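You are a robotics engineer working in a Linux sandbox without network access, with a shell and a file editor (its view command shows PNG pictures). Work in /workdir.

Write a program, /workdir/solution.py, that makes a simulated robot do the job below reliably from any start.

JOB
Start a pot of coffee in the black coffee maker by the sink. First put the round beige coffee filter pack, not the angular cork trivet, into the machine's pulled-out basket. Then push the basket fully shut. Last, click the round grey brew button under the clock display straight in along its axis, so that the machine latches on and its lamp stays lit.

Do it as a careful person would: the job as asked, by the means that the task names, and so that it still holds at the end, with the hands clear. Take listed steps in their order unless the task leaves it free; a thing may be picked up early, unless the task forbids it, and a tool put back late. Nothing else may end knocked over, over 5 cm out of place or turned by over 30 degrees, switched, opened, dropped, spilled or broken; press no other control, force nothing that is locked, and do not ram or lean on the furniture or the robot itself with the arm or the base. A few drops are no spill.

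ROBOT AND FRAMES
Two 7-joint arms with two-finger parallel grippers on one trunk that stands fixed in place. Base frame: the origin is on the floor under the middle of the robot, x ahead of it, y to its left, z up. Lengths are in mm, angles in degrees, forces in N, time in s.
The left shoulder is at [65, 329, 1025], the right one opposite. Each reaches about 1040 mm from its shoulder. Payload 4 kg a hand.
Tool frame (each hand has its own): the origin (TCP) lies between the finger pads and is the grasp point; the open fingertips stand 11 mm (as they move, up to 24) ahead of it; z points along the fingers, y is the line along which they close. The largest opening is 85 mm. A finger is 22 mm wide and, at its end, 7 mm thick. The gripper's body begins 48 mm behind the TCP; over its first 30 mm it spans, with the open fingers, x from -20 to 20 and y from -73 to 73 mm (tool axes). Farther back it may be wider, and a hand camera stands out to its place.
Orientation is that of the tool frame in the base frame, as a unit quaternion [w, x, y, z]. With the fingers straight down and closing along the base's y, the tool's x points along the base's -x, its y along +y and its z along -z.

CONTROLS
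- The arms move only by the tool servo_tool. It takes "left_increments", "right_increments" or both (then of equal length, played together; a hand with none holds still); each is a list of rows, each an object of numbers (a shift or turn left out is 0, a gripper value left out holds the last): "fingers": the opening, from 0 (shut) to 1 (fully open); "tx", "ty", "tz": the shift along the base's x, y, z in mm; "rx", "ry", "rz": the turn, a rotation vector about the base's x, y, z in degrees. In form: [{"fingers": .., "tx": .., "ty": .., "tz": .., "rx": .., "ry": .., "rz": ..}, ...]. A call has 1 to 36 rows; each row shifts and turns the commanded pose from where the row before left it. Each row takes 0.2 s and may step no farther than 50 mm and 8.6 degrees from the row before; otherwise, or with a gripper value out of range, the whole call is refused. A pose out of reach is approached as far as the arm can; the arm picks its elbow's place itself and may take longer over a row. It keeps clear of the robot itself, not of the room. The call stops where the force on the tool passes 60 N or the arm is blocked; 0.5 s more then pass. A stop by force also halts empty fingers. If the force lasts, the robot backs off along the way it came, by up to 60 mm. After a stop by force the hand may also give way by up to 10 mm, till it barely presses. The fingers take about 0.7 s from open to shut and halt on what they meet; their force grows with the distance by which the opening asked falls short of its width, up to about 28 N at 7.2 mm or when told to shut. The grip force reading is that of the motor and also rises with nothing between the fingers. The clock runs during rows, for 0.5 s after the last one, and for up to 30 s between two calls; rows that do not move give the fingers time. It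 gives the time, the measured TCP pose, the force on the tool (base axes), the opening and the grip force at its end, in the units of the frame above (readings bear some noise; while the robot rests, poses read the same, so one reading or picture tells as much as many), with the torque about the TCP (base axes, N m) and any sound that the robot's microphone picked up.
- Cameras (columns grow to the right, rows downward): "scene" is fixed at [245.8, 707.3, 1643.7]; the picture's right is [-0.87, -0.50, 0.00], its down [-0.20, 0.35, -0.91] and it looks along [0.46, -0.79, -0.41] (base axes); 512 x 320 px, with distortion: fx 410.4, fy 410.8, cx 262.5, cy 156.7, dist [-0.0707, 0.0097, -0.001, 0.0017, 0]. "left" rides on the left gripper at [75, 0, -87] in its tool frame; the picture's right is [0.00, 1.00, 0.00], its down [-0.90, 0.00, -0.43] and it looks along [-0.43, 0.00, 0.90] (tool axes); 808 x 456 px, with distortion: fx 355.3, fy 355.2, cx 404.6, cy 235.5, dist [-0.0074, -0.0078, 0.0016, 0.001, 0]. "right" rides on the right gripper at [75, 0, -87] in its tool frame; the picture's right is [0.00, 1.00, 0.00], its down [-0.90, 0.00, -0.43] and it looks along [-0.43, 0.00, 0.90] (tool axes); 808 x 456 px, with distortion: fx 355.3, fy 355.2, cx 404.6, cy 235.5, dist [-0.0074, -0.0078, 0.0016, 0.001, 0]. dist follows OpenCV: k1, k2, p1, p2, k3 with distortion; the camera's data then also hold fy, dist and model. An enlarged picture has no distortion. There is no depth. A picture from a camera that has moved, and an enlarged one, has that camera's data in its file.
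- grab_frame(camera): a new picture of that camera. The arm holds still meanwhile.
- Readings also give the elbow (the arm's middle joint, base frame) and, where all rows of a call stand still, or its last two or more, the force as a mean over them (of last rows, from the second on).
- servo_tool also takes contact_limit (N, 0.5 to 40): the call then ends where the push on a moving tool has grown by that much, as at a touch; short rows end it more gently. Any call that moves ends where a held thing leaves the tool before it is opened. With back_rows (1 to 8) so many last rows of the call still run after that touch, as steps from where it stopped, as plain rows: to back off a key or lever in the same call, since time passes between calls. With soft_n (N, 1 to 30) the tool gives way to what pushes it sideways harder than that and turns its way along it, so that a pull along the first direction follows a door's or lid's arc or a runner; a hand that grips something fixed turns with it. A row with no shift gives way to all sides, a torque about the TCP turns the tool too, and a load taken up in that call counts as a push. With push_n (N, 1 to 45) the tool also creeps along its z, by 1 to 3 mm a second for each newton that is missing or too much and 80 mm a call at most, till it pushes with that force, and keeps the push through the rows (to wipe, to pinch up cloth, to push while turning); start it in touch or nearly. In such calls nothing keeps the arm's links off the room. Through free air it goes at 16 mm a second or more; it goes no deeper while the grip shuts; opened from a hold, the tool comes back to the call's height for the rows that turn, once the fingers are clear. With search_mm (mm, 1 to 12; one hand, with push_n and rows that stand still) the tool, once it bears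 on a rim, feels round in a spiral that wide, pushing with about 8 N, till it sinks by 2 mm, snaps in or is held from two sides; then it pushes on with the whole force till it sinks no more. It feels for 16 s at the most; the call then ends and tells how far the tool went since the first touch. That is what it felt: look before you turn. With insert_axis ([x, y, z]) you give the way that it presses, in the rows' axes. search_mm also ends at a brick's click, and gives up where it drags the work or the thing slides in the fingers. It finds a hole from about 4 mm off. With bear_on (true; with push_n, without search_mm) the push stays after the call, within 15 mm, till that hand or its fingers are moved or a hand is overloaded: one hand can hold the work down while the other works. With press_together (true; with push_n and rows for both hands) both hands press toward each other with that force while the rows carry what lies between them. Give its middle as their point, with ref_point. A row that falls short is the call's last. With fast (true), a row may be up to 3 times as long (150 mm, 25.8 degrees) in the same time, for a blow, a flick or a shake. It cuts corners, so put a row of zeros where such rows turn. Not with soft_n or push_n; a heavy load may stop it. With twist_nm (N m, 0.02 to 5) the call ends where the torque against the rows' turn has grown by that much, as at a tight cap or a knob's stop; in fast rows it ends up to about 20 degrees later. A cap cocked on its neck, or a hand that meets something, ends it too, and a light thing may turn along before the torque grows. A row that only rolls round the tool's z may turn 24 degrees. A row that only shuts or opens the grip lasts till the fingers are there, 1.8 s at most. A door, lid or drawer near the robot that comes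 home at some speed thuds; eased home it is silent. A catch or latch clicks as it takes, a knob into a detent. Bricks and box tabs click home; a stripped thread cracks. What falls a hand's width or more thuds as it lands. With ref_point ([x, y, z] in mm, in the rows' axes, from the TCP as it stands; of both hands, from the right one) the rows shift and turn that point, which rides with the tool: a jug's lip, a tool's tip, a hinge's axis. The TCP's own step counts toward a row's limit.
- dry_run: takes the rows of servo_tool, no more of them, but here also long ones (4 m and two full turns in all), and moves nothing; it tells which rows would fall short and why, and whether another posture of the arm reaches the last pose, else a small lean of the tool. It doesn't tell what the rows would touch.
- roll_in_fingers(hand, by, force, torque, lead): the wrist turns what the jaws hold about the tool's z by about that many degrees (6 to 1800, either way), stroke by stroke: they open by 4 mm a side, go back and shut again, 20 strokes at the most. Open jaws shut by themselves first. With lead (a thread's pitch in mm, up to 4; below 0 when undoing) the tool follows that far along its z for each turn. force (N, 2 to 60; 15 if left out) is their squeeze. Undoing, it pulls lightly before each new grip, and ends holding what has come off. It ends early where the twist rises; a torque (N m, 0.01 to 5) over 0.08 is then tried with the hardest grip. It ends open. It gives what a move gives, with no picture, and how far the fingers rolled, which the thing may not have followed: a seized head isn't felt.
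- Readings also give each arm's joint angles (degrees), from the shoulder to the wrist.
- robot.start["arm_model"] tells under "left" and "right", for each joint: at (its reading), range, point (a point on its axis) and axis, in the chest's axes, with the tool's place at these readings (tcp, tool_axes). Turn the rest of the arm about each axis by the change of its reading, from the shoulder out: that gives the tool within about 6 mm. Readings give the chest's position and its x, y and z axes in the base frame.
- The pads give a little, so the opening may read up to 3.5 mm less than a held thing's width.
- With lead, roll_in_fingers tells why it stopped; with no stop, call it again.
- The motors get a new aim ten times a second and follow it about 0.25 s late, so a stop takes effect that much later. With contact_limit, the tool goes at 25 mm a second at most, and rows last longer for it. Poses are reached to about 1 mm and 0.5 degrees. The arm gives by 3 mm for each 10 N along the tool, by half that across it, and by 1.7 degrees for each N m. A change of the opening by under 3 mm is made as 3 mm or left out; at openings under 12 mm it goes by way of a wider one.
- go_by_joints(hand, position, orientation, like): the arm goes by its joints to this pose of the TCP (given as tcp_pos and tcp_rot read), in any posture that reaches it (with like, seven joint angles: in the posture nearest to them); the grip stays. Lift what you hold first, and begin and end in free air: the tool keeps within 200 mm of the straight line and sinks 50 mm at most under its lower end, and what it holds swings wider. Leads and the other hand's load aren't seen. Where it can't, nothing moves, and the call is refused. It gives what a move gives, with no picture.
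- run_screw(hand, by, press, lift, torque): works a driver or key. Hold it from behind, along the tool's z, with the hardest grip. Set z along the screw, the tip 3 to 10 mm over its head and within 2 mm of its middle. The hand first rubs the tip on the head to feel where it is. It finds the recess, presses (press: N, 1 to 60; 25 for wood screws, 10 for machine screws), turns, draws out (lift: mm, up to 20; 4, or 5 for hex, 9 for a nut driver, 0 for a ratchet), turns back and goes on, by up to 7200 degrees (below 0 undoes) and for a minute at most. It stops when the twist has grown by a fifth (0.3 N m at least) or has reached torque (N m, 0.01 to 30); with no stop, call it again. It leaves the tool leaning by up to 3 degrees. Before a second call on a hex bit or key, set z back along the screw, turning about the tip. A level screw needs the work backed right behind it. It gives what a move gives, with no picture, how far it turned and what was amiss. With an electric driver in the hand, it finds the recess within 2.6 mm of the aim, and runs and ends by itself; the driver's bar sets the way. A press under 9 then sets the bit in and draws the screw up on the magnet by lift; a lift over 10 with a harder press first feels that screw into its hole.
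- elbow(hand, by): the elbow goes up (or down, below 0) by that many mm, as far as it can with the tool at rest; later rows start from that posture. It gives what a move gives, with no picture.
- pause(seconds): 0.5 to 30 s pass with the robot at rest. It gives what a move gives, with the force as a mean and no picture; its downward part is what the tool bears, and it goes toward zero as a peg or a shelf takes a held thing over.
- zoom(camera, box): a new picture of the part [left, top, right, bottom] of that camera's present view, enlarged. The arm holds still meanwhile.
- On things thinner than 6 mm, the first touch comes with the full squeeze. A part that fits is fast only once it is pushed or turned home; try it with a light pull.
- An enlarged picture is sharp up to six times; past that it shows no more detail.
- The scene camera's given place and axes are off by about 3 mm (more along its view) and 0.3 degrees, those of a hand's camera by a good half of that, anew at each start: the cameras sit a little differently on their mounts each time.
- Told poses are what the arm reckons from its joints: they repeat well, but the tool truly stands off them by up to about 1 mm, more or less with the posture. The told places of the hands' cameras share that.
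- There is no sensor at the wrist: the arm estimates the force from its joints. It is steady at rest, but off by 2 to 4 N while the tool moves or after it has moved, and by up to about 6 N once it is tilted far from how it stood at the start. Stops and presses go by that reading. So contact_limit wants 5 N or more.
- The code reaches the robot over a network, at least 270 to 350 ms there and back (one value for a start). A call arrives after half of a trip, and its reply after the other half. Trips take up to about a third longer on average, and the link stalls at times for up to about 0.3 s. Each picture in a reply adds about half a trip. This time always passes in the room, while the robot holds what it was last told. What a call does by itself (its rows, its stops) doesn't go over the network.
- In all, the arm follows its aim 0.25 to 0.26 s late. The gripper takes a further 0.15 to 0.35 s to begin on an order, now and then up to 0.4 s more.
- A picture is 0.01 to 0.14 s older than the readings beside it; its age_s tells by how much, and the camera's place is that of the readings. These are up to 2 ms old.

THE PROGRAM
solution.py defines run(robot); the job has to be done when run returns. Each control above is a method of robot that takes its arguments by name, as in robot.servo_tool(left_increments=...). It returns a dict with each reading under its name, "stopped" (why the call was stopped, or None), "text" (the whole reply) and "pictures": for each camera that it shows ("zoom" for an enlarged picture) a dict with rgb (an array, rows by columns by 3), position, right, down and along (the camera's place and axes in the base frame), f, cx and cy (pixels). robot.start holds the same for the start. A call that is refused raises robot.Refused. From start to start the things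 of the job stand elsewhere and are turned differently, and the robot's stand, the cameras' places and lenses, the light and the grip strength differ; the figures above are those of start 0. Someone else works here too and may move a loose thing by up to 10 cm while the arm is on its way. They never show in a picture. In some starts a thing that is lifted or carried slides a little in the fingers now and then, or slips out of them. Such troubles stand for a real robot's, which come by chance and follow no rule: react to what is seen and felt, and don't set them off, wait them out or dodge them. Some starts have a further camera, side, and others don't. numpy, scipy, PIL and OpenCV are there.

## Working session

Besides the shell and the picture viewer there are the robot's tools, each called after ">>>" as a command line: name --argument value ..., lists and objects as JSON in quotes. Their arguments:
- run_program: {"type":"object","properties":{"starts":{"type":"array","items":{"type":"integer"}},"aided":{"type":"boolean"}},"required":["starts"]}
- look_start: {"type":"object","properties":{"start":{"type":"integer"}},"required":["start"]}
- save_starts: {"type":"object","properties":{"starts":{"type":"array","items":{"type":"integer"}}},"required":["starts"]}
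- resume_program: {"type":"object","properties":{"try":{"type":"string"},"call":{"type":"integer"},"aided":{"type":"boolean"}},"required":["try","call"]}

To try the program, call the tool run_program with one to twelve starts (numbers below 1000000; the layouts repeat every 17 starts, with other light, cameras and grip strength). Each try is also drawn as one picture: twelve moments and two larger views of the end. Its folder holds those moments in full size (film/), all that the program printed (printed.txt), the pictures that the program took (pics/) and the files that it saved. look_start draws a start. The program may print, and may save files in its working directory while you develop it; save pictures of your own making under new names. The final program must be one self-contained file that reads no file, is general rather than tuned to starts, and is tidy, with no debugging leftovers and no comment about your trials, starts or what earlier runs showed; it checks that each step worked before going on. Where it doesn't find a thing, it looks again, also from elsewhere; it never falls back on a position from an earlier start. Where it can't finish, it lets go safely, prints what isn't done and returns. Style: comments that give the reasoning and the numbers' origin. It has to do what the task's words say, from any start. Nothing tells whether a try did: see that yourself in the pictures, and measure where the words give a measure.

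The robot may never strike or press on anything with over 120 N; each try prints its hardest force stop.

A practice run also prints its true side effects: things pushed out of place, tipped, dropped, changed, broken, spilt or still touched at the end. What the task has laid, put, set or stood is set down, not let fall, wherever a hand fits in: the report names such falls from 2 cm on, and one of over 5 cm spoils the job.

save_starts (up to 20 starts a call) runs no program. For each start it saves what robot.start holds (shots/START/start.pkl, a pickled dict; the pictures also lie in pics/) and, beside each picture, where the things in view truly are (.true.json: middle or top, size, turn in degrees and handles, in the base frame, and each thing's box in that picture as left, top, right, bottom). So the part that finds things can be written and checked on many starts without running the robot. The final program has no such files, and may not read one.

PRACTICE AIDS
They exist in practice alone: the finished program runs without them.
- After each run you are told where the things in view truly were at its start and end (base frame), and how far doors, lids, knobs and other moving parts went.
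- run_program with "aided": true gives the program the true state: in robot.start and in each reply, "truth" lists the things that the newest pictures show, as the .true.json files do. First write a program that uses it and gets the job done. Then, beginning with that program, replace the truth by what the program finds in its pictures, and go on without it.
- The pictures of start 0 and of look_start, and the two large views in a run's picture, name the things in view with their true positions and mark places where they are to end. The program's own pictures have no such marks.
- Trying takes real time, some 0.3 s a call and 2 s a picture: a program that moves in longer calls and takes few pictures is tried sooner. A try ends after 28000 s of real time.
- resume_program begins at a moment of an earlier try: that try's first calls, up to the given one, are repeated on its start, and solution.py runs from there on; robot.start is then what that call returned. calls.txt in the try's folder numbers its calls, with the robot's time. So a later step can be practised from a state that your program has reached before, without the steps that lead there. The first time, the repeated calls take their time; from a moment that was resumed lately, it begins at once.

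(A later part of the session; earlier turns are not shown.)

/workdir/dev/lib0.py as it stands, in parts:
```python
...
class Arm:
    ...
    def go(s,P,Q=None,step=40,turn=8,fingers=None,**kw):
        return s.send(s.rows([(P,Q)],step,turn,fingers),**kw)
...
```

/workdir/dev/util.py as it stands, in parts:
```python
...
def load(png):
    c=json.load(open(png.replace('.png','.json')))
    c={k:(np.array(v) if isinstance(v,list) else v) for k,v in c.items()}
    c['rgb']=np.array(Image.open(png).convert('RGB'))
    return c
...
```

```bash
cd /workdir; cat > solution.py <<'E'
"""Start a pot of coffee: filter pack into the basket, basket shut, brew button.

The left hand's camera measures the machine, the right hand fetches the pack
and pushes the basket home, and the left hand, which faces the control panel,
presses the button. Every place comes from this run's pictures; the constants
are the shapes of the things and of the hand. Lengths in mm, angles in degrees.
"""
from collections import namedtuple

import cv2
import numpy as np
from scipy.ndimage import map_coordinates, maximum_filter
from scipy.spatial.transform import Rotation

UP = np.array([0.0, 0.0, 1.0])

# The machine's shape, measured by triangulation with the hand cameras.
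BUTTON_RADIUS = 9.4
CLOCK_ABOVE_BUTTON = 35.0
LAMP_RIGHT_OF_BUTTON = 21.0
PANEL_BEHIND_BUTTON = 4.0       # the clock and the lamp lie this far behind its face
AXIS_BEHIND_BUTTON = 94.0       # upright axis of the head, the shut basket and the carafe
BUTTON_ABOVE_COUNTER = 249.0
RIM_BELOW_BUTTON = 14.5
BASKET_RADIUS = 78.5
BAND_HEIGHT = 18.5              # the metal band that runs round the basket under its rim
BASKET_DEPTH = 31.0
BASKET_TRAVEL = 140.0
TAB_REACH = 107.0               # from the basket's middle to the end of its tab
TAB_BELOW_RIM = 16.0

# The pack is a puck with chamfered faces, widest along a low band at mid-height.
PACK_RADIUS = 41.8
PACK_HEIGHT = 20.0
PACK_BAND = 6.0

# The hand. Its camera always rides on top, where it is clear of the counter.
SHUT_TIP = 24.0                 # shut fingertips ahead of the TCP
CORNER_DROP = 15.0              # lowest corner of a slanted open finger under the TCP
WRIST_BEHIND = 310.0
WRIST_REACH = 718.0             # 1040 mm of reach less the hand, and a little bend left
RIGHT_SHOULDER = np.array([65.0, -329.0, 1025.0])
HAND_BALLS = np.array(          # x, y, z in the tool frame and radius: the open hand's bulk
    [[0, side * y, z, r] for side in (-1, 1)
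     for y, z, r in ((46, 0, 12), (50, -22, 14), (56, -48, 20), (42, -75, 26))]
    + [[82, 0, -99, 22]]
    + [[58, y, -151, 24] for y in (-30, 0, 30)]
    + [[0, 0, z, 46] for z in range(-110, -351, -30)], float)

# The pack rises to the rim this far from the basket's middle: both radii and 15 mm.
LIFT_DISTANCE = 135.0
# Fingers point this far left of the button's axis while they carry the pack. That
# keeps the hand between the head and the tab, and the wrist before the wall cabinet.
CARRY_ANGLE = 39.0
# The force estimate wanders by up to 4 N in motion, so a touch needs more than that.
TOUCH = 6.0


class Trouble(Exception):
    """A step did not work."""


def direction(heading):
    """The level unit vector at this angle from the base's x."""
    return np.array([np.cos(np.radians(heading)), np.sin(np.radians(heading)), 0.0])


def bearing(vector):
    return np.degrees(np.arctan2(vector[1], vector[0]))


def level(point, z):
    return np.array([point[0], point[1], z])


def aim(heading, pitch):
    """Fingers along the heading and pitched down, closing level, camera on top."""
    sin, cos = np.sin(np.radians(pitch)), np.cos(np.radians(pitch))
    z = cos * direction(heading) - sin * UP
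    x = sin * direction(heading) + cos * UP
    return Rotation.from_matrix(np.column_stack([x, np.cross(z, x), z]))


# ---------------------------------------------------------------- seeing

class View:
    """A picture with its camera model and the part that the fingers hide."""

    def __init__(self, picture, fingers=()):
        self.rgb = cv2.GaussianBlur(picture["rgb"].astype(np.float32), (0, 0), 0.8)
        # Steps in the logarithm don't depend on exposure, colour cast or shadow.
        self.tone = np.log(self.rgb + 12)
        self.eye = np.array(picture["position"], float)
        self.axes = np.array([picture[k] for k in ("right", "down", "along")], float)
        self.focal = np.array([picture["f"], picture.get("fy", picture["f"])])
        self.centre = np.array([picture["cx"], picture["cy"]])
        self.dist = np.array(picture.get("dist", np.zeros(5)), float)
        self.free = np.ones(self.rgb.shape[:2], np.uint8)
        for corners in fingers:
            hull = cv2.convexHull(np.round(self.pixels(corners)).astype(np.int32))
            cv2.fillConvexPoly(self.free, hull, 0)

    def pixels(self, points):
        x, y, z = np.moveaxis((points - self.eye) @ self.axes.T, -1, 0)
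        # The clamps put what lies behind or far beside the lens outside the picture.
        x, y = (np.clip(c / np.maximum(z, 1e-3), -1.6, 1.6) for c in (x, y))
        k1, k2, p1, p2, k3 = self.dist
        r2 = x * x + y * y
        radial = 1 + r2 * (k1 + r2 * (k2 + r2 * k3))
        u = x * radial + 2 * p1 * x * y + p2 * (r2 + 2 * x * x)
        v = y * radial + 2 * p2 * x * y + p1 * (r2 + 2 * y * y)
        return np.stack([u, v], -1) * self.focal + self.centre

    def ray(self, pixel):
        flat = (np.array(pixel, float) - self.centre) / self.focal
        x, y = cv2.undistortPoints(flat.reshape(1, 1, 2), np.eye(3), self.dist).ravel()
        ray = np.array([x, y, 1.0]) @ self.axes
        return ray / np.linalg.norm(ray)

    def sample(self, image, points, order=1):
        """The image's three channels at these places; NaN where they can't be seen."""
        where = np.moveaxis(self.pixels(points), -1, 0)[::-1]
        values = np.stack([map_coordinates(image[..., c], where, order=order) for c in range(3)], -1)
        values[map_coordinates(self.free, where, order=0) == 0] = np.nan
        return values

    def colour(self, points):
        """Median colour of those places that can be seen."""
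        values = self.sample(self.rgb, points)
        values = values[~np.isnan(values[:, 0])]
        return np.median(values, axis=0) if len(values) else np.zeros(3)


def circle(count, first=(1, 0, 0), second=(0, 1, 0)):
    """Unit spokes and tangents of a circle in the plane of two axes."""
    angles = np.linspace(0, 2 * np.pi, count, endpoint=False)[:, None]
    first, second = np.array(first, float), np.array(second, float)
    return (np.cos(angles) * first + np.sin(angles) * second,
            np.cos(angles) * second - np.sin(angles) * first)


# An outline gives, for a camera at to_eye from a thing's middle, points on the edges of
# its bright part, the tangents there, and the directions from bright to dark.

def pack_outline(to_eye):
    spokes, tangents = circle(72)
    # Where the band faces the camera its lower edge bounds the pack, elsewhere its upper.
    height = np.where(spokes @ to_eye > PACK_RADIUS, -PACK_BAND / 2, PACK_BAND / 2)
    return PACK_RADIUS * spokes + height[:, None] * UP, tangents, spokes


def band_outline(to_eye):
    """Both edges of the near side of the basket's band, from the rim's middle."""
    spokes, tangents = circle(90)
    near = spokes @ to_eye > BASKET_RADIUS + 0.03 * np.linalg.norm(to_eye)
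    top, ups = BASKET_RADIUS * spokes[near], np.tile(UP, (near.sum(), 1))
    return (np.vstack([top, top - BAND_HEIGHT * UP]), np.vstack([tangents[near]] * 2),
            np.vstack([ups, -ups]))


def button_outline(heading):
    spokes, tangents = circle(36, direction(heading + 90), UP)
    return lambda to_eye: (BUTTON_RADIUS * spokes, tangents, spokes)


def grid(centre, spans, step):
    """Places round the centre, as an array indexed by x, y and z."""
    steps = [np.arange(-(span // step), span // step + 1) * step for span in spans]
    return centre + np.stack(np.meshgrid(*steps, indexing="ij"), -1)


def likely_places(views, outline, places, gap, count=1):
    """The places of a grid where the outline best parts bright from dark, best first."""
    score = np.zeros(places.shape[:-1])
    middle = places.reshape(-1, 3).mean(axis=0)
    for view in views:
        points, _, outward = outline(view.eye - middle)
        for point, out in zip(points[::2], outward[::2]):
            inner, outer = (view.sample(view.tone, places + point + s * gap * out, 0) for s in (-1, 1))
            # Each point's say is capped, so that a few strong edges can't outvote the shape.
            score += np.nan_to_num(np.clip((inner - outer).mean(axis=-1), -0.2, 0.45))
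    peaks = score == maximum_filter(score, 7)
    return places[peaks][np.argsort(-score[peaks])[:count]]


Fit = namedtuple("Fit", "centre support seen")


def fit_outline(views, outline, centre, reach, known=()):
    """Move an outline onto the pictures' edges, except along the known directions.

    Tells what share of its visible part lies on an edge, and what share is visible.
    """
    centre = np.array(centre, float)
    for span in (reach, reach, reach / 2, 2.0, 2.0):
        offsets = np.arange(-span - 1, span + 1.01, 0.25)
        normals, misses, strengths, visible = [], [], [], []
        for view in views:
            points, tangents, outward = outline(view.eye - centre)
            profile = view.sample(view.tone, centre + points[:, None] + outward[:, None] * offsets[:, None])
            visible.append(~np.isnan(profile).any(axis=(1, 2)))
            # The fall over 2 mm in the best channel: red against the counter, blue against wood.
            fall = np.nan_to_num(profile[:, :-8] - profile[:, 8:]).max(axis=-1)
            # An edge holds the outline's point to the plane through the eye and the tangent.
            normal = np.cross(tangents, centre + points - view.eye)
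            normal /= np.linalg.norm(normal, axis=1, keepdims=True)
            normals.append(normal)
            misses.append(offsets[4:-4][fall.argmax(axis=1)] * (normal * outward).sum(axis=1))
            strengths.append(fall.max(axis=1))
        normals, misses, strengths, visible = map(np.concatenate, (normals, misses, strengths, visible))
        edge = visible & (strengths > 0.12)
        if edge.sum() < 10:
            return Fit(centre, 0.0, visible.mean())
        stiffness = 0.02 * np.eye(3) + sum(1e4 * np.outer(k, k) for k in known)
        shift = np.zeros(3)
        for scale in np.geomspace(span, 0.7, 8):
            weighted = normals.T * edge / (1 + ((misses - normals @ shift) / scale) ** 2) ** 2
            shift = np.linalg.solve(weighted @ normals + stiffness, weighted @ misses)
        centre += shift
    on_edge = edge & (np.abs(misses - normals @ shift) < 1.0)
    return Fit(centre, on_edge.sum() / visible.sum(), visible.mean())


def find_clock(view):
    """The ray to the middle of the clock, the only strongly cyan thing, or None."""
    red, green, blue = np.moveaxis(view.rgb, -1, 0)
    glow = np.minimum(green, blue) - 1.3 * red
    mask = cv2.dilate((glow > 10).astype(np.uint8), np.ones((5, 5), np.uint8))
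    count, labels, boxes, _ = cv2.connectedComponentsWithStats(mask)
    sums = np.bincount(labels.ravel(), np.maximum(glow, 0).ravel())
    sums[0] = 0
    if count < 2 or sums.max() < 400:
        return None
    left, top, width, height, _ = boxes[sums.argmax()]
    window = np.s_[top:top + height, left:left + width]
    # The digits outshine their glow, and their box is centred whatever the time.
    light = np.where(blue[window] > red[window], blue[window], 0)
    rows, columns = np.nonzero(light > 0.7 * light.max())
    return view.ray([left + (columns.min() + columns.max()) / 2, top + (rows.min() + rows.max()) / 2])


def crossing(eyes, rays):
    """The point nearest to all rays, and by how much the farthest misses it."""
    across = [np.eye(3) - np.outer(ray, ray) for ray in rays]
    point = np.linalg.lstsq(sum(across), sum(a @ e for a, e in zip(across, eyes)), rcond=None)[0]
    return point, max(np.linalg.norm(a @ (point - e)) for a, e in zip(across, eyes))


def find_pack(view, near, span, known=()):
    """The pack's middle within span of a place, or None.

    The trivet has the same colour, but its straight sides fit half a circle at best.
    """
    spokes, _ = circle(12)
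    top = np.vstack([r * spokes for r in (10, 20, 28)]) + PACK_HEIGHT / 2 * UP
    best = None
    for place in likely_places([view], pack_outline, grid(near, (span, span, 0), 4.0), 5.0, 5):
        fit = fit_outline([view], pack_outline, place, 7.0, known)
        red, green, blue = view.colour(fit.centre + top)
        beige = red > 70 and red > 0.95 * green and green > 0.95 * blue and blue > 0.3 * red
        print("DBG pack", np.round(fit.centre, 1), round(fit.support, 2), round(fit.seen, 2), red, green, blue)
        if (beige and fit.support > 0.62 and fit.seen > 0.45 and abs(fit.centre[2] - near[2]) < 30
                and (best is None or fit.support > best.support)):
            best = fit
    return None if best is None else best.centre


class Machine:
    """Where the coffee maker stands, from its button and its basket's rim."""

    def __init__(self, button, basket):
        self.button, self.basket = button, basket
        # The basket slides square to the button's axis, so the two fix the machine's turn.
        span = (basket - button)[:2]
        self.opening = np.sqrt(max(span @ span - AXIS_BEHIND_BUTTON ** 2, 0))
        self.heading = bearing(span) + np.degrees(np.arctan2(self.opening, AXIS_BEHIND_BUTTON))
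        self.inward = direction(self.heading)
        self.shutward = direction(self.heading + 90)
        self.counter = button[2] - BUTTON_ABOVE_COUNTER

    def clearance(self, position, rotation):
        """Distance from the open hand to the machine, taken as upright cylinders."""
        axis = self.button + AXIS_BEHIND_BUTTON * self.inward
        rim = self.basket[2]
        solids = ((axis, 88, self.counter, rim + 100),                           # base, carafe, head
                  (axis + 115 * self.inward, 70, self.counter, rim + 100),       # water tower
                  (self.basket, 80, rim - 21, rim),                              # band
                  (self.basket, 60, rim - 45, rim),                              # bowl
                  (self.basket - 92 * self.shutward, 23, rim - 22, rim - 10))    # tab
        balls = position + rotation.apply(HAND_BALLS[:, :3])
        gaps = [np.hypot(np.maximum(np.linalg.norm((balls - centre)[:, :2], axis=1) - radius, 0),
                         balls[:, 2] - np.clip(balls[:, 2], low, high))
                for centre, radius, low, high in solids]
        return np.min(gaps - HAND_BALLS[:, 3])


# ---------------------------------------------------------------- moving

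class Arm:
    def __init__(self, robot, side):
        self.robot, self.side, self.reply = robot, side, robot.start

    def reading(self, name):
        return self.reply[f"{self.side}_{name}"]

    @property
    def position(self):
        return np.array(self.reading("tcp_pos"), float)

    @property
    def rotation(self):
        return Rotation.from_quat(np.roll(self.reading("tcp_rot"), -1))

    @property
    def heading(self):
        return bearing(self.rotation.apply([0, 1, 0])) + 90

    @property
    def width(self):
        return self.reading("gripper_width")

    def play(self, rows, **options):
        """Run rows in as few calls as allowed; tells why they stopped, or None."""
        for first in range(0, len(rows), 36):
            self.reply = self.robot.servo_tool(**{f"{self.side}_increments": rows[first:first + 36]}, **options)
            print("DBG", self.side, self.reply["t"], self.position, self.reading("force"), self.width, self.reading("gripper_force"), self.reading("joint angles"), self.reading("elbow"), (self.reply["stopped"] or "")[:90], [l for l in self.reply["text"].split("\n") if "heard" in l])
            if self.reply["stopped"]:
                break
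        return self.reply["stopped"]

    def rows(self, poses, step, fingers=None):
        """Even rows along straight lines through (position, rotation) poses."""
        rows, here, turned = [], self.position, self.rotation
        for position, rotation in poses:
            shift = position - here
            turn = (rotation * turned.inv()).as_rotvec(degrees=True)
            count = int(max(np.linalg.norm(shift) / step, np.linalg.norm(turn) / 7)) + 1
            row = dict(zip(("tx", "ty", "tz", "rx", "ry", "rz"), (np.r_[shift, turn] / count).tolist()))
            rows += [row if fingers is None else {**row, "fingers": fingers}] * count
            here, turned = position, rotation
        return rows

    def move(self, *poses, step=30.0, fingers=None):
        """Go through free air, and make sure that the hand got there."""
        stopped = self.play(self.rows(poses, step, fingers))
        if not stopped and np.linalg.norm(self.position - poses[-1][0]) > 4:
            stopped = self.play(self.rows(poses[-1:], 10.0))
        if stopped or np.linalg.norm(self.position - poses[-1][0]) > 10:
            raise Trouble(f"the {self.side} hand did not get where it should ({stopped or 'out of reach'})")

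    def feel(self, position, rotation, step, limit=TOUCH):
        """Go in short rows, so that a touch ends the move gently; tells whether one did."""
        return bool(self.play(self.rows([(position, rotation)], step), contact_limit=limit))

    def grip(self, opening):
        self.play([{"fingers": opening}])

    def camera_up(self, heading):
        """Roll the hanging hand till its camera leads, the way that centres the last joint."""
        sense = self.robot.start["arm_model"][self.side]["axis"][6][2]
        turn = (heading - self.heading) % 360
        turn = min((turn, turn - 360), key=lambda t: abs(self.reading("joint angles")[6] + sense * t))
        count = int(abs(turn) / 8) + 1
        if self.play([{"rz": float(turn / count), "fingers": 1.0}] * count):
            raise Trouble(f"the {self.side} hand could not turn")

    def look(self):
        picture = self.robot.grab_frame(camera=self.side)["pictures"][self.side]
        # Each finger as two boxes (x, y outward of the pad, z): the tip and its linkage.
        ahead = SHUT_TIP - 13 * (self.width / 85) ** 2
        boxes = (((-13, 13), (-1, 14), (ahead + 1, ahead - 40)), ((-18, 18), (0, 45), (ahead - 36, -60)))
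        fingers = [self.position + self.rotation.apply(
            [[x, side * (self.width / 2 + y), z] for x in xs for y in ys for z in zs])
            for xs, ys, zs in boxes for side in (-1, 1)]
        return View(picture, fingers)


# ---------------------------------------------------------------- the job

class Job:
    def __init__(self, robot):
        self.robot = robot
        self.left, self.right = Arm(robot, "left"), Arm(robot, "right")
        self.machine = None

    # -- the machine

    def sight_clock(self):
        """Triangulate the clock from two places in the free air where the left hand starts."""
        left = self.left
        home = left.position
        for heading, rise in ((-28, 70), (-50, 110), (-5, 110), (-28, 0), (-28, 150)):
            eyes, rays = [], []
            for offset in ([140, -70, rise], [130, -200, rise]):
                left.move((home + offset, aim(heading, 0)))
                view = left.look()
                ray = find_clock(view)
                if ray is not None:
                    eyes.append(view.eye)
                    rays.append(ray)
            if len(rays) == 2:
                clock, miss = crossing(eyes, rays)
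                print("DBG clock", clock, miss)
                if miss < 6 and 200 < (clock - eyes[0]) @ rays[0] < 900:
                    return clock, bearing(rays[0])
        raise Trouble("the coffee maker's clock is not to be seen")

    def face_panel(self, button, heading, distance, fingers=None):
        """Point the left hand at the button from this far, and look."""
        self.left.move((button - distance * direction(heading), aim(heading, 0)), fingers=fingers)
        return self.left.look()

    def measure_machine(self):
        self.left.camera_up(-28)
        clock, sight = self.sight_clock()
        guess = clock - CLOCK_ABOVE_BUTTON * UP - PANEL_BEHIND_BUTTON * direction(sight)
        # Two views some 30 degrees apart give depth about as well as they give direction.
        for distance, sides in ((190, (25, -8)), (150, (15, -15)), (230, (32, 0))):
            views = [self.face_panel(guess, sight + side, distance) for side in sides]
            outline = button_outline(sight)
            place = likely_places(views, outline, grid(guess, (16, 16, 8), 1.5), 2.0)[0]
            button = fit_outline(views, outline, place, 3.0)
            # Seen from the front the basket stands out to the right, somewhere along its travel.
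            guess_rim = (button.centre - RIM_BELOW_BUTTON * UP + AXIS_BEHIND_BUTTON * direction(sight)
                         - BASKET_TRAVEL * direction(sight + 90))
            place = likely_places(views, band_outline, grid(guess_rim, (100, 100, 0), 3.0), 3.0)[0]
            basket = fit_outline(views, band_outline, place, 5.0, known=[UP])
            machine = Machine(button.centre, basket.centre)
            print("DBG machine", button, basket, machine.heading, machine.opening)
            if button.support > 0.5 and basket.support > 0.4 and abs(machine.opening - BASKET_TRAVEL) < 25:
                self.machine = machine
                self.park_left()
                return
        raise Trouble("the brew button and the pulled-out basket could not be made out")

    def park_left(self):
        machine = self.machine
        self.left.move((machine.button - 280 * machine.inward, aim(machine.heading, 0)))

    # -- the pack

    @property
    def carry_heading(self):
        return self.machine.heading + CARRY_ANGLE

    @property
    def carry_height(self):
        """TCP height at which the pack and the fingers pass 11 mm over the rim."""
        return self.machine.basket[2] + CORNER_DROP + 13

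    @property
    def carry_pitch(self):
        """As steep as the reach allows: that keeps the knuckles off the basket's rim."""
        above = level(self.machine.basket - 15 * direction(self.carry_heading), self.carry_height)
        for pitch in (48, 45, 42, 39):
            wrist = above - aim(self.carry_heading, pitch).apply([0, 0, WRIST_BEHIND])
            if np.linalg.norm(wrist - RIGHT_SHOULDER) < WRIST_REACH:
                break
        return pitch

    @property
    def lift_spot(self):
        """Open counter beside the basket, away from the sink, with nothing overhead."""
        return level(self.machine.basket - LIFT_DISTANCE * direction(self.machine.heading + 30),
                     self.machine.counter)

    def outside(self, position, heading):
        """The place straight back from this one where the hand is out from under the basket."""
        ahead = direction(heading)
        return position - max((position - self.machine.basket) @ ahead + LIFT_DISTANCE + 10, 0) * ahead

    def withdraw(self):
        """Take the right hand up from what it is at, and back out of the machine's way."""
        right, machine = self.right, self.machine
        here, rotation = right.position, right.rotation
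        if here[2] > machine.basket[2] - BASKET_DEPTH:
            floor = self.carry_height if np.linalg.norm((here - machine.basket)[:2]) < 100 else 0
        else:
            floor = machine.counter + CORNER_DROP + PACK_HEIGHT + 4
            if machine.clearance(level(here, floor), rotation) < 3:
                floor = 0
        raised = level(here, max(here[2], floor))
        right.move((raised, rotation), step=8.0)
        right.move((self.outside(raised, right.heading), rotation), step=20.0)

    def search_pack(self):
        """Look over the counter, from further places if need be."""
        machine = self.machine
        near = level(machine.basket - 60 * direction(self.carry_heading), machine.counter + PACK_HEIGHT / 2)
        for back, aside, turn, pitch in ((310, 0, 0, 40), (300, -110, 5, 30), (300, 110, -10, 35),
                                         (370, 0, 0, 50), (220, -60, -15, 25)):
            place = (machine.basket - back * direction(self.carry_heading)
                     + aside * direction(self.carry_heading + 90))
            self.right.move((level(place, machine.counter + 180), aim(self.carry_heading + turn, pitch)),
                            fingers=1.0)
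            pack = find_pack(self.right.look(), near, 300)
            if pack is not None:
                # From afar the pack's size tells its height less well than the counter does.
                return pack
        return None

    def plan_grasp(self, pack, attempt):
        """Heading and pitch nearest to the carrying ones that keep the hand off the machine."""
        turns = np.roll([0, -12, 12], -attempt).tolist() + [-24, 24]
        best = (-np.inf, None, None)
        for pitch in (self.carry_pitch, 40, 32):
            for turn in turns:
                heading = self.carry_heading + turn
                top = level(pack, pack[2] - PACK_HEIGHT / 2 + CORNER_DROP + 22)
                way = np.linspace(top, self.outside(top - 70 * direction(heading), heading), 12)
                room = min(self.machine.clearance(place - dip * UP, aim(heading, pitch))
                           for place in way for dip in (0, 22))
                if room > 8:
                    return heading, pitch
                best = max(best, (room, heading, pitch))
        if best[0] < 0:
            raise Trouble("the pack lies too close to the machine for the hand")
        return best[1:]

    def straddle(self, pack, heading, pitch):
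        """Bring the open fingers to both sides of the pack; tells whether they are there.

        The pack is only 1 to 5 mm narrower than the open jaws, and a finger that came
        down on its chamfer would jam. So the fingers come down behind its middle and
        slide forward, which centres it. It may be moved meanwhile: look at each stop.
        """
        right, rotation, ahead = self.right, aim(heading, pitch), direction(heading)

        def spot(back, gap):
            """TCP behind the pack's middle, with the fingers' corners this gap over its foot."""
            return pack - back * ahead + (CORNER_DROP - PACK_HEIGHT / 2 + gap) * UP

        right.move((self.outside(spot(70, 24), heading) + 15 * UP, rotation),
                   (self.outside(spot(70, 24), heading), rotation), (spot(70, 24), rotation), step=20.0)
        # 7 mm clears the sink's rim and still meets the band; each look must confirm the last.
        for back, tolerance in ((32, 15), (0, 5)):
            seen = find_pack(right.look(), pack, 130)
            if seen is None or np.linalg.norm((seen - pack)[:2]) > tolerance:
                return False
            pack = seen
            if right.feel(spot(back, 7), rotation, 3.0):
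                return False
        seen = find_pack(right.look(), pack, 12)
        if seen is None or abs((seen - right.position) @ direction(heading + 90)) > 5:
            return False
        # The band is low: touch the counter, and grip from just above it.
        pack = level(right.position + ((seen - right.position) @ ahead) * ahead, pack[2])
        if right.feel(spot(0, -5), rotation, 0.8):
            right.feel(right.position + 1.5 * UP, rotation, 1.0)
        return right.position[2] < spot(0, 8)[2]

    def holding(self):
        # The pack is 80 to 84 mm across, and the pads give by up to 3.5 mm.
        return 74 < self.right.width < 84.5

    def held_offset(self):
        """The held pack's middle from the TCP, or None if it isn't held squarely."""
        right = self.right
        pack = find_pack(right.look(), right.position - 7 * UP, 16) if self.holding() else None
        return None if pack is None else pack - right.position

    def lower_and_release(self, floor, rotation):
        """Lower the held pack's middle onto this floor till something bears it, and let go."""
        right = self.right
        right.move((floor + (CORNER_DROP + 14) * UP, rotation), step=8.0)
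        right.feel(floor + (CORNER_DROP - 4) * UP, rotation, 0.8)
        right.grip(1.0)
        self.withdraw()

    def fetch_pack(self, pack, attempt):
        """One go at taking the pack from the counter to the basket."""
        right, machine = self.right, self.machine
        heading, pitch = self.plan_grasp(pack, attempt)
        print("DBG grasp", pack, heading, pitch)
        if not self.straddle(pack, heading, pitch):
            return
        # 8 mm under the pack's width gives the full squeeze.
        right.grip(0.84)
        if not self.holding():
            return
        rotation, carried = right.rotation, aim(self.carry_heading, pitch)
        raised = right.position + 20 * UP
        right.move((raised, rotation), step=6.0)
        if self.held_offset() is None:
            return
        out = self.outside(raised, heading)
        right.move((out, rotation), (level(self.lift_spot, raised[2]), carried), step=15.0)
        if pitch < self.carry_pitch - 8:
            # Too flat a hand for the basket: set the pack down in the open and take it anew.
            self.lower_and_release(self.lift_spot, carried)
            return
        carried, ahead = aim(self.carry_heading, self.carry_pitch), direction(self.carry_heading)
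        right.move((level(self.lift_spot, self.carry_height), carried), step=20.0)
        offset = self.held_offset()
        print("DBG offset", offset)
        floor = machine.basket - BASKET_DEPTH * UP
        if offset is not None:
            floor = floor - level(offset, 0)
        right.move((level(floor - 15 * ahead, self.carry_height), carried),
                   (level(floor, self.carry_height - 12), carried), step=15.0)
        self.lower_and_release(floor, carried)

    def pack_in_basket(self):
        """Look down into the basket: the pack must lie on its floor, under the rim."""
        right, machine = self.right, self.machine
        place = level(machine.basket - 125 * direction(self.carry_heading), self.carry_height + 15)
        rotation = aim(self.carry_heading, 38)
        right.move((level(self.outside(right.position, right.heading), place[2]), rotation),
                   (place, rotation), fingers=1.0)
        rest = machine.basket + (PACK_HEIGHT / 2 - BASKET_DEPTH) * UP
        pack = find_pack(right.look(), rest, 40)
        print("DBG in basket", None if pack is None else pack - rest)
        self.withdraw()
        return pack is not None and np.linalg.norm((pack - rest)[:2]) < 30 and pack[2] < rest[2] + 12

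    def load_pack(self):
        self.right.camera_up(self.carry_heading)
        for attempt in range(8):
            pack = self.search_pack()
            if pack is None:
                if self.pack_in_basket():
                    return
                raise Trouble("the filter pack is not to be seen")
            try:
                self.fetch_pack(pack, attempt)
            except Trouble as trouble:
                print(f"Trying again: {trouble}")
            self.right.grip(1.0)
            self.withdraw()
            if self.right.position[2] > self.machine.basket[2] and self.pack_in_basket():
                return
        raise Trouble("the filter pack could not be carried to the basket")

    # -- the basket and the button

    def measure_panel(self):
        """The button and how far the basket still stands out, seen from straight ahead."""
        machine = self.machine
        for distance in (150, 190, 120):
            views = [self.face_panel(machine.button, machine.heading, distance)]
            outline = button_outline(machine.heading)
            place = likely_places(views, outline, machine.button + grid(np.zeros(3), (0, 24, 6), 1.5)
                                  @ Rotation.from_euler("z", machine.heading, degrees=True).as_matrix().T, 2.0)[0]
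            button = fit_outline(views, outline, place, 3.0, known=[machine.inward])
            home = button.centre + AXIS_BEHIND_BUTTON * machine.inward - RIM_BELOW_BUTTON * UP
            travel = home - np.arange(-6, BASKET_TRAVEL + 10, 2.0)[:, None] * machine.shutward
            place = likely_places(views, band_outline, travel, 2.0)[0]
            basket = fit_outline(views, band_outline, place, 3.0, known=[machine.inward])
            print("DBG panel", button, basket, (home - basket.centre) @ machine.shutward)
            if button.support > 0.5 and basket.support > 0.3:
                machine.button = button.centre
                return (home - basket.centre) @ machine.shutward
        raise Trouble("the machine's front could not be made out")

    def shut_basket(self):
        right, machine = self.right, self.machine
        way = machine.shutward
        # Nearly level and turned a little to the front, the wrist passes under the cabinet.
        rotation = aim(machine.heading + 78, 8)
        touch = machine.basket - TAB_REACH * way - TAB_BELOW_RIM * UP - rotation.apply([0, 0, SHUT_TIP])
        home = touch + machine.opening * way
        around = level(machine.basket - 175 * direction(machine.heading + 60), touch[2] + 10)
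        right.move((around, aim(machine.heading + 60, 18)), (touch - 35 * way, rotation), fingers=0.0)
        opening = machine.opening
        # The machine stands loose on the counter, so push no harder than the basket needs.
        for limit in (TOUCH, 9, 13, 19, 28):
            right.move((home - (opening + 15) * way, rotation), step=15.0)
            if not (opening > 12 and right.feel(home - 9 * way, rotation, 4.0, limit)):
                right.feel(home + 9 * way, rotation, 0.6, limit)
            print("DBG push", (right.position - home) @ way)
            right.move((right.position - 25 * way, rotation), step=6.0)
            opening = self.measure_panel()
            if opening < 2.5:
                right.move((touch - 35 * way, rotation))
                return
        raise Trouble(f"the basket still stands out by {opening:.0f} mm")

    def lamp_lit(self, view):
        """The lit lamp shines as brightly as the display's letters; unlit it is dull red."""
        machine = self.machine
        panel = machine.button + PANEL_BEHIND_BUTTON * machine.inward
        patch = np.array([[0, a, b] for a in (-1, 0, 1) for b in (-1, 0, 1)], float)
        patch = Rotation.from_euler("z", machine.heading, degrees=True).apply(patch)
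        lamp = max(view.colour(panel - LAMP_RIGHT_OF_BUTTON * machine.shutward + shift + 0.7 * patch)[0]
                   for shift in 1.2 * patch)
        line = panel + CLOCK_ABOVE_BUTTON * UP + np.linspace(-15, 15, 60)[:, None] * machine.shutward
        letters = np.percentile(np.nan_to_num(view.sample(view.rgb, line)[:, 2]), 90)
        print("DBG lamp", lamp, letters)
        return lamp > 0.85 * letters

    def press_button(self):
        left, machine = self.left, self.machine
        rotation = aim(machine.heading, 0)
        for limit in (TOUCH, 9, 13, 19, 28):
            touch = machine.button - SHUT_TIP * machine.inward
            left.move((touch - 30 * machine.inward, rotation), fingers=0.0)
            left.feel(touch - 6 * machine.inward, rotation, 3.0)
            # The button travels 3 mm; its end stop, not the distance, ends the press.
            left.feel(touch + (8 + 0.3 * limit) * machine.inward, rotation, 0.5, limit)
            print("DBG press", (left.position - touch) @ machine.inward)
            left.move((touch - 20 * machine.inward, rotation), step=5.0)
            self.face_panel(machine.button, machine.heading, 120, fingers=0.0)
            self.robot.pause(seconds=2)
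            if self.lamp_lit(left.look()):
                self.park_left()
                return
            self.measure_panel()
        raise Trouble("the lamp does not stay lit")


def run(robot):
    job = Job(robot)
    steps = [("find the coffee maker", job.measure_machine),
             ("put the filter pack into the basket", job.load_pack),
             ("push the basket shut", job.shut_basket),
             ("switch the machine on", job.press_button)]
    for index, (_, step) in enumerate(steps):
        try:
            step()
        except (Trouble, robot.Refused) as trouble:
            print(f"Stopped: {trouble}. Not done: {'; '.join(name for name, _ in steps[index:])}.")
            return
    print("The pack is in the basket, the basket is shut and the lamp is lit.")
E
cat > dev/t1.py <<'E'
import sys,time; sys.path[:0]=['dev','.']
from util import *
import solution as S
np.set_printoptions(precision=1,suppress=True)
D='runs/004_start0/pics/'
vs=[S.View(load(D+f)) for f in ('008_left.png','011_left.png','004_right.png')]
print(S.crossing([v.eye for v in vs],[S.find_clock(v) for v in vs]))
g=np.array([836,60,1166.]);o=S.button_outline(-30)
t=time.time();p=S.likely_places(vs[:2],o,S.grid(g,(16,16,8),1.5),2.)[0];print(p,S.fit_outline(vs[:2],o,p,3.),time.time()-t)
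t=time.time();p=S.likely_places(vs[1:],S.band_outline,S.grid(np.array([850,-80,1154.5]),(100,100,0),3.),3.)[0];print(p,S.fit_outline(vs[1:],S.band_outline,p,5.),time.time()-t)
for f in ('004_right.png','031_right.png','035_right.png'):
    t=time.time();print(S.find_pack(S.View(load(D+f)),np.array([780,-110,930.]),300),time.time()-t)
E
python3 dev/t1.py
```

```text
(array([ 831.2,   63.3, 1205.4]), np.float64(1.4849381833004087))
[ 824.    67.5 1172. ] Fit(centre=array([ 827.4,   65.8, 1170. ]), support=np.float64(0.9583333333333334), seen=np.float64(1.0)) 0.05263829231262207
[ 835.   -98.  1154.5] Fit(centre=array([ 833.4, -100. , 1155. ]), support=np.float64(0.525974025974026), seen=np.float64(1.0)) 0.12322449684143066
DBG pack [ 683.6 -102.   935.8] 0.88 1.0 184.28119 152.45474 111.451965
DBG pack [ 958.  -257.2  929.3] 0.36 1.0 150.97379 115.67995 75.06595
DBG pack [ 982.1 -207.9  925.5] 0.32 1.0 137.23135 101.85448 62.848167
DBG pack [564.8 -66.6 907.7] 0.31 1.0 163.87637 126.36641 80.80202
DBG pack [708.9  77.  926.1] 0.21 1.0 240.99268 228.70636 168.26303
[ 683.6 -102.   935.8] 0.3701646327972412
DBG pack [ 686.3 -101.9  934.6] 1.0 1.0 207.73018 176.39435 135.6005
DBG pack [ 686.3 -101.9  934.5] 1.0 1.0 207.67288 176.3692 135.57388
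DBG pack [ 954.6 -256.6  929.2] 0.31 1.0 172.70255 137.43369 91.537125
DBG pack [767.7 108.1 920.5] 0.22 1.0 252.34119 237.08092 170.66049
DBG pack [ 606.1 -228.1  917. ] 0.24 1.0 61.98088 46.778656 32.267067
[ 686.3 -101.9  934.6] 0.33837008476257324
DBG pack [ 687.4 -102.1  933. ] 1.0 1.0 203.21255 173.15387 133.38084
DBG pack [ 687.4 -102.1  933. ] 1.0 1.0 203.21906 173.14809 133.35742
DBG pack [ 696.4 -275.4  914.4] 0.22 1.0 52.0373 44.71215 34.89023
DBG pack [ 656.4 -182.2  934.8] 0.33 0.88 69.709595 63.28363 46.656563
DBG pack [612.4  40.5 927.9] 0.21 1.0 169.71245 119.26432 55.704773
[ 687.4 -102.1  933. ] 0.3068726062774658
```

>>> run_program --starts '[0,5,10]' --aided true

```text
start 0: the program ran to its end; ended at 129 s after 58 calls; force stops 0; side effects: none; picture: runs/007_start0/film.png
truly, at the start (base frame, mm): coffee filter pack middle [687.0, -102.0, 931.0], turned 130.0 degrees; inside of the coffee filter basket top [834.0, -102.0, 1124.0], turned -123.0 degrees; coffee filter basket middle [829.0, -109.0, 1131.0], slid to 140.0 (shut 0.0, open 140.0); brew button middle [832.0, 66.0, 1169.0], slid to -0.0 (shut 0.0, open 3.0); tap spout middle [708.0, -589.0, 1002.0], turned to 0.0 degrees (shut 0.0, open 80.0); toilet door middle [573.0, 651.0, 896.0], turned to 0.0 degrees (shut 0.0, open 100.0)
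truly, at the end (base frame, mm): coffee filter pack middle [905.0, 15.0, 1133.0], turned 133.0 degrees; coffee filter basket middle [906.0, 9.0, 1131.0], slid to 0.0 (shut 0.0, open 140.0); brew button middle [832.0, 66.0, 1169.0], slid to -0.0 (shut 0.0, open 3.0); cork trivet middle [966.0, -232.0, 926.0], turned -110.0 degrees; coffee maker lid middle [907.0, 15.0, 1243.0], turned to 0.0 degrees (shut 0.0, open 130.0); coffee maker middle [938.0, -3.0, 1078.0], turned -123.0 degrees; coffee carafe middle [902.0, 42.0, 1029.0], turned -73.0 degrees; tap spout middle [708.0, -589.0, 1002.0], turned to 0.0 degrees (shut 0.0, open 80.0); hot tap middle [797.0, -631.0, 969.0], turned to 0.0 degrees (shut 0.0, open 120.0)
truly, parts that move: coffee filter basket slides from 0 (shut) to 140 (open) mm: 140 at the start, -0 to 140 on the way, 0 at the end; brew button slides from 0 (shut) to 3 (open) mm: -0 at the start, -0 to 2.4 on the way, -0 at the end; tap spout turns from 0 (shut) to 80 (open) degrees: 0 at the start, 0 to 0 on the way, 0 at the end; toilet door turns from 0 (shut) to 100 (open) degrees: 0 at the start, 0 to 0 on the way, 0 at the end; coffee maker lid turns from 0 (shut) to 130 (open) degrees: 0 at the start, 0 to 0 on the way, 0 at the end; top sink drawer slides from 0 (shut) to 352 (open) mm: 0 at the start, 0 to 0 on the way, 0 at the end; hot tap turns from 0 (shut) to 120 (open) degrees: 0 at the start, 0 to 0 on the way, 0 at the end
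 1197.9] [-2.8, -1.8, 1.4] 85.2 0.1 [30.3, 16.1, 3.5, 81.7, 30.3, 36.3, -40.2] [163.9, -276.0, 1428.8]  []
DBG right 87.3 [ 729.5 -235.  1142.4] [-5.0, -2.2, 1.9] 0.0 21.2 [-29.8, 33.4, -23.2, 97.5, 80.4, -48.9, -46.4] [255.9, -449.1, 1378.0]  []
DBG right 88.8 [ 741.4 -219.1 1142.3] [-5.7, -2.8, 2.2] 0.0 21.6 [-27.6, 34.3, -23.6, 95.9, 79.2, -46.8, -46.1] [265.0, -444.0, 1374.0]  []
DBG right 96.8 [ 824.2 -100.9 1142. ] [-6.1, -3.6, 1.1] 0.0 21.5 [-12.0, 43.1, -25.0, 80.4, 73.5, -33.3, -45.6] [337.9, -395.0, 1334.1]  []
DBG right 103.2 [ 830.4  -90.6 1141.6] [-5.7, -3.2, 2.8] 0.0 21.5 [-10.5, 43.7, -25.0, 78.9, 73.3, -31.5, -46.1] [343.0, -389.0, 1330.9] stopped in row 27 (right hand): the force on the tool changed by as much as was asked; the []
DBG push 3.538384844481856
DBG right 105.0 [ 816.3 -110.8 1142. ] [-4.6, -2.2, 3.2] 0.0 21.8 [-13.0, 41.7, -24.8, 82.2, 74.1, -33.3, -46.0] [328.9, -397.7, 1340.9]  []
DBG left 107.0 [ 708.1  149.2 1169.7] [1.8, 1.8, 2.5] 85.2 0.0 [2.3, 26.0, 3.0, 111.9, 43.4, -57.7, -28.4] [245.1, 327.9, 1403.0]  []
DBG panel Fit(centre=array([ 830.73958733,   63.96476046, 1168.5538081 ]), support=np.float64(1.0), seen=np.float64(1.0)) Fit(centre=array([ 909.62810304,   12.74422476, 1151.93324506]), support=np.float64(0.7631578947368421), seen=np.float64(1.0)) -3.3104645653517295
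DBG right 109.7 [ 729.  -235.1 1142.5] [-5.0, -1.5, 3.3] 0.0 21.3 [-30.1, 33.7, -23.5, 97.6, 80.2, -49.4, -45.3] [256.8, -451.1, 1376.0]  []
DBG left 112.0 [ 787.    95.3 1168.4] [1.1, 1.6, 1.3] 0.0 16.0 [8.3, 34.4, 2.4, 96.1, 39.6, -48.7, -30.2] [296.0, 301.0, 1372.0]  []
DBG left 114.4 [ 805.8   80.2 1168.1] [1.4, 2.0, 2.3] 0.0 15.8 [9.4, 36.6, 2.0, 91.7, 39.3, -46.2, -30.8] [308.0, 293.9, 1363.0]  []
DBG left 119.5 [ 811.9   76.6 1167.9] [0.3, 3.4, 2.2] 0.0 15.9 [9.7, 37.3, 1.8, 90.3, 39.2, -45.4, -31.0] [312.1, 293.1, 1359.1] stopped in row 21 (left hand): the force on the tool changed by as much as was asked; the  ['heard: click']
DBG press 1.3203317998152329
DBG left 121.4 [ 795.3   88.6 1169.6] [2.4, 1.5, 2.2] 0.0 15.4 [8.6, 35.2, 1.8, 94.1, 39.4, -47.4, -30.2] [300.9, 299.0, 1367.9]  []
DBG left 122.8 [ 732.   132.1 1167.7] [1.9, 0.6, 2.8] 0.0 15.8 [4.1, 28.6, 2.1, 107.6, 41.3, -54.9, -27.9] [261.0, 320.9, 1393.9]  []
DBG lamp 231.14793 213.93752
DBG left 128.7 [ 602.   224.5 1168.5] [2.6, 1.1, 2.5] 0.0 16.1 [-9.9, 16.7, 5.5, 129.1, 55.1, -70.2, -28.5] [178.9, 356.1, 1428.0]  []
The pack is in the basket, the basket is shut and the lamp is lit.

start 5: the program ran to its end; ended at 126 s after 58 calls; force stops 0; side effects: none; picture: runs/007_start5/film.png
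truly, at the start (base frame, mm): coffee filter pack middle [757.0, -229.0, 930.0], turned 24.0 degrees; inside of the coffee filter basket top [798.0, -138.0, 1124.0], turned -123.0 degrees; coffee filter basket middle [794.0, -144.0, 1131.0], slid to 140.0 (shut 0.0, open 140.0); toilet door middle [537.0, 615.0, 896.0], turned to 0.0 degrees (shut 0.0, open 100.0); tap spout middle [673.0, -624.0, 1002.0], turned to 0.0 degrees (shut 0.0, open 80.0)
truly, at the end (base frame, mm): coffee filter pack middle [878.0, -18.0, 1133.0], turned 41.0 degrees; coffee filter basket middle [870.0, -27.0, 1131.0], slid to 0.0 (shut 0.0, open 140.0); brew button middle [797.0, 30.0, 1169.0], slid to -0.0 (shut 0.0, open 3.0); cork trivet middle [931.0, -267.0, 926.0], turned -110.0 degrees; coffee maker lid middle [872.0, -21.0, 1243.0], turned to 0.0 degrees (shut 0.0, open 130.0); coffee maker middle [903.0, -38.0, 1078.0], turned -123.0 degrees; coffee carafe middle [866.0, 6.0, 1029.0], turned -73.0 degrees; tap spout middle [673.0, -624.0, 1002.0], turned to 0.0 degrees (shut 0.0, open 80.0); hot tap middle [762.0, -667.0, 969.0], turned to 0.0 degrees (shut 0.0, open 120.0)
truly, parts that move: coffee filter basket slides from 0 (shut) to 140 (open) mm: 140 at the start, -0 to 140 on the way, 0 at the end; toilet door turns from 0 (shut) to 100 (open) degrees: 0 at the start, 0 to 0 on the way, 0 at the end; tap spout turns from 0 (shut) to 80 (open) degrees: 0 at the start, 0 to 0 on the way, 0 at the end; brew button slides from 0 (shut) to 3 (open) mm: -0 at the start, -0 to 2.5 on the way, -0 at the end; coffee maker lid turns from 0 (shut) to 130 (open) degrees: 0 at the start, 0 to 0 on the way, 0 at the end; top sink drawer slides from 0 (shut) to 352 (open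) mm: 0 at the start, 0 to 0 on the way, 0 at the end; hot tap turns from 0 (shut) to 120 (open) degrees: 0 at the start, 0 to 0 on the way, 0 at the end
 -137.2, 99.6, -110.6, 88.1, 124.2] [309.0, -292.1, 1361.9]  []
DBG right 86.8 [ 714.2 -255.5 1141.3] [-0.4, 4.2, -5.5] 0.0 18.7 [-171.1, -37.9, -133.5, 97.8, -112.8, 88.4, 121.8] [316.0, -273.9, 1353.9]  []
DBG right 94.9 [ 793.7 -136.5 1140.8] [-1.9, 4.0, -3.4] 0.0 19.5 [-156.5, -46.0, -129.1, 85.9, -124.8, 76.3, 112.7] [334.1, -192.9, 1313.1]  []
DBG right 96.7 [ 796.1 -133.2 1141.2] [-1.9, 3.1, -3.8] 0.0 18.7 [-156.2, -46.2, -129.0, 85.4, -125.0, 75.8, 112.3] [335.1, -192.0, 1312.0]  []
DBG right 100.7 [ 798.5 -128.6 1141.1] [-2.3, 3.2, -4.1] 0.0 18.9 [-155.8, -46.5, -128.9, 84.8, -125.3, 75.3, 111.9] [335.0, -189.0, 1311.0] stopped in row 16 (right hand): the force on the tool changed by as much as was asked; the []
DBG push -2.0676613244144497
DBG right 102.5 [ 784.3 -149.4 1141.8] [-1.2, 6.3, -3.0] 0.0 19.0 [-156.8, -45.5, -127.8, 87.8, -124.5, 78.5, 113.2] [333.0, -196.2, 1316.1]  []
DBG left 104.5 [ 673.2  113.2 1168.3] [1.6, 0.2, -0.6] 85.3 0.0 [-39.2, 45.8, -72.9, 117.1, 7.8, -39.6, 37.4] [284.1, 526.1, 1322.1]  []
DBG panel Fit(centre=array([ 797.96704335,   30.76527456, 1168.62992357]), support=np.float64(1.0), seen=np.float64(1.0)) Fit(centre=array([ 876.89242032,  -20.31163565, 1152.4681324 ]), support=np.float64(0.7972972972972973), seen=np.float64(1.0)) -1.4381189377785144
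DBG right 106.9 [ 702.9 -271.4 1140.3] [-1.9, 5.0, -4.3] 0.0 19.2 [-168.2, -41.1, -124.1, 99.3, -115.9, 96.1, 120.5] [331.0, -257.9, 1338.9]  []
DBG left 109.0 [ 753.3   61.  1168.7] [0.7, 0.0, 0.0] 0.0 17.6 [-25.6, 50.3, -65.6, 100.7, 6.5, -34.1, 39.2] [345.0, 475.9, 1297.9]  []
DBG left 111.4 [ 773.7   48.2 1169.2] [0.5, 0.5, 0.9] 0.0 17.4 [-22.4, 51.0, -63.8, 95.9, 5.5, -31.3, 39.4] [355.9, 461.2, 1294.1]  []
DBG left 116.4 [ 778.9   44.2 1168.9] [-0.3, 1.8, 1.1] 0.0 14.5 [-21.3, 51.3, -63.1, 94.8, 5.5, -31.4, 39.6] [360.0, 456.0, 1291.9] stopped in row 21 (left hand): the force on the tool changed by as much as was asked; the  ['heard: click']
DBG press 0.6820448747442724
DBG left 118.2 [ 761.7   54.6 1168.7] [1.1, 0.9, 0.6] 0.0 17.6 [-23.8, 50.0, -64.1, 98.7, 5.9, -33.0, 38.8] [347.9, 467.0, 1299.0]  []
DBG left 119.9 [ 697.7   97.5 1168.3] [1.7, 0.0, 0.7] 0.0 17.9 [-34.3, 46.0, -68.9, 112.4, 8.7, -38.5, 35.4] [301.1, 506.0, 1321.1]  []
DBG lamp 239.22282 219.98091
DBG left 125.8 [ 565.7  186.1 1168.6] [0.0, 0.3, 0.5] 0.0 17.7 [-63.6, 41.8, -85.1, 135.2, 15.9, -41.4, 30.3] [173.0, 581.9, 1343.1]  []
The pack is in the basket, the basket is shut and the lamp is lit.

start 10: the program ran to its end; ended at 123 s after 57 calls; force stops 0; side effects: none; picture: runs/007_start10/film.png
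truly, at the start (base frame, mm): coffee filter pack middle [819.0, -198.0, 930.0], turned 59.0 degrees; inside of the coffee filter basket top [834.0, -102.0, 1124.0], turned -123.0 degrees; coffee filter basket middle [829.0, -109.0, 1131.0], slid to 140.0 (shut 0.0, open 140.0); brew button middle [832.0, 66.0, 1169.0], slid to -0.0 (shut 0.0, open 3.0); tap spout middle [708.0, -589.0, 1002.0], turned to 0.0 degrees (shut 0.0, open 80.0); toilet door middle [573.0, 651.0, 896.0], turned to 0.0 degrees (shut 0.0, open 100.0)
truly, at the end (base frame, mm): coffee filter pack middle [909.0, 17.0, 1133.0], turned 60.0 degrees; coffee filter basket middle [906.0, 9.0, 1131.0], slid to 0.0 (shut 0.0, open 140.0); brew button middle [832.0, 66.0, 1169.0], slid to -0.0 (shut 0.0, open 3.0); coffee maker lid middle [907.0, 15.0, 1243.0], turned to 0.0 degrees (shut 0.0, open 130.0); cork trivet middle [966.0, -232.0, 926.0], turned -110.0 degrees; coffee maker middle [938.0, -3.0, 1078.0], turned -123.0 degrees; coffee carafe middle [902.0, 42.0, 1029.0], turned -73.0 degrees; tap spout middle [708.0, -589.0, 1002.0], turned to 0.0 degrees (shut 0.0, open 80.0); hot tap middle [797.0, -631.0, 969.0], turned to 0.0 degrees (shut 0.0, open 120.0)
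truly, parts that move: coffee filter basket slides from 0 (shut) to 140 (open) mm: 140 at the start, -0 to 140 on the way, 0 at the end; brew button slides from 0 (shut) to 3 (open) mm: -0 at the start, -0 to 2.1 on the way, -0 at the end; tap spout turns from 0 (shut) to 80 (open) degrees: 0 at the start, 0 to 0 on the way, 0 at the end; toilet door turns from 0 (shut) to 100 (open) degrees: 0 at the start, 0 to 0 on the way, 0 at the end; coffee maker lid turns from 0 (shut) to 130 (open) degrees: 0 at the start, 0 to 0 on the way, 0 at the end; top sink drawer slides from 0 (shut) to 352 (open) mm: 0 at the start, 0 to 0 on the way, 0 at the end; hot tap turns from 0 (shut) to 120 (open) degrees: 0 at the start, 0 to 0 on the way, 0 at the end
2 0.0 [23.7, 16.8, -4.6, 79.9, 32.1, 37.9, -40.5] [172.9, -286.0, 1428.1]  []
DBG right 82.6 [ 735.6 -234.7 1143.5] [2.2, 2.6, -1.5] 0.0 28.4 [-26.8, 33.5, -18.9, 96.0, 80.1, -51.3, -47.3] [262.8, -439.2, 1377.0]  []
DBG right 83.9 [ 746.9 -216.7 1144.6] [2.9, 1.3, -1.7] 0.0 27.6 [-24.6, 34.4, -19.4, 94.5, 78.8, -49.1, -47.6] [272.0, -434.0, 1373.0]  []
DBG right 91.9 [ 826.4 -101.9 1144.9] [2.3, 0.3, -2.0] 0.0 28.0 [-9.8, 42.4, -20.8, 79.2, 75.3, -35.0, -49.4] [337.2, -384.0, 1337.0]  []
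DBG right 98.2 [ 832.2  -91.6 1145. ] [2.0, 1.5, -2.4] 0.0 28.2 [-8.5, 42.9, -20.7, 77.4, 76.6, -33.5, -51.3] [341.1, -378.1, 1334.0] stopped in row 27 (right hand): the force on the tool changed by as much as was asked; the []
DBG push 0.4778046259277438
DBG right 100.0 [ 818.5 -112.4 1145.5] [1.7, 2.0, -1.5] 0.0 28.3 [-11.2, 41.3, -20.8, 80.8, 75.9, -35.9, -50.2] [330.0, -389.0, 1342.0]  []
DBG left 101.8 [ 710.2  149.1 1171.2] [-2.0, -1.1, -3.0] 85.2 0.2 [-44.0, 52.5, -76.6, 110.2, 13.1, -29.8, 39.6] [290.0, 567.0, 1286.0]  []
DBG panel Fit(centre=array([ 832.636863  ,   65.39646559, 1171.60331286]), support=np.float64(1.0), seen=np.float64(1.0)) Fit(centre=array([ 911.17319377,   13.71467231, 1155.63577508]), support=np.float64(0.7763157894736842), seen=np.float64(1.0)) -1.7213696155526845
DBG right 104.3 [ 735.1 -233.8 1144.1] [2.3, 2.5, -2.3] 0.0 28.3 [-27.1, 33.6, -19.4, 96.3, 79.7, -51.1, -47.3] [263.0, -439.9, 1377.1]  []
DBG left 106.0 [ 787.7   96.1 1171.4] [-2.3, -1.0, -2.2] 0.0 27.4 [-30.0, 55.7, -70.2, 94.6, 10.6, -26.1, 41.9] [353.1, 511.0, 1266.9]  []
DBG left 108.6 [ 807.4   82.8 1171.7] [-3.3, -0.1, -1.4] 0.0 27.0 [-26.7, 56.6, -68.7, 90.1, 10.0, -24.3, 41.8] [366.1, 494.9, 1262.1]  []
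DBG left 113.9 [ 813.3   78.9 1172.2] [-3.6, 0.3, -3.1] 0.0 24.8 [-25.7, 56.8, -68.2, 88.7, 10.0, -23.7, 41.8] [370.0, 490.0, 1260.1] stopped in row 22 (left hand): the force on the tool changed by as much as was asked; the  ['heard: click']
DBG press 0.4158552224556261
DBG left 115.7 [ 797.1   89.4 1171.7] [0.4, -2.1, -2.0] 0.0 26.7 [-28.2, 55.3, -68.8, 92.3, 9.9, -24.8, 41.2] [357.1, 500.0, 1268.9]  []
DBG left 117.1 [ 733.1  133.3 1171.2] [-0.5, -1.7, -1.3] 0.0 26.8 [-39.2, 52.4, -73.6, 106.1, 12.2, -29.8, 38.9] [309.0, 546.0, 1286.0]  []
DBG lamp 254.0008 223.03596
DBG left 123.1 [ 601.2  223.  1172.3] [-0.5, -1.6, -2.3] 0.0 26.9 [-67.2, 51.2, -88.3, 127.7, 18.4, -29.7, 35.8] [175.1, 632.9, 1293.0]  []
The pack is in the basket, the basket is shut and the lamp is lit.
```

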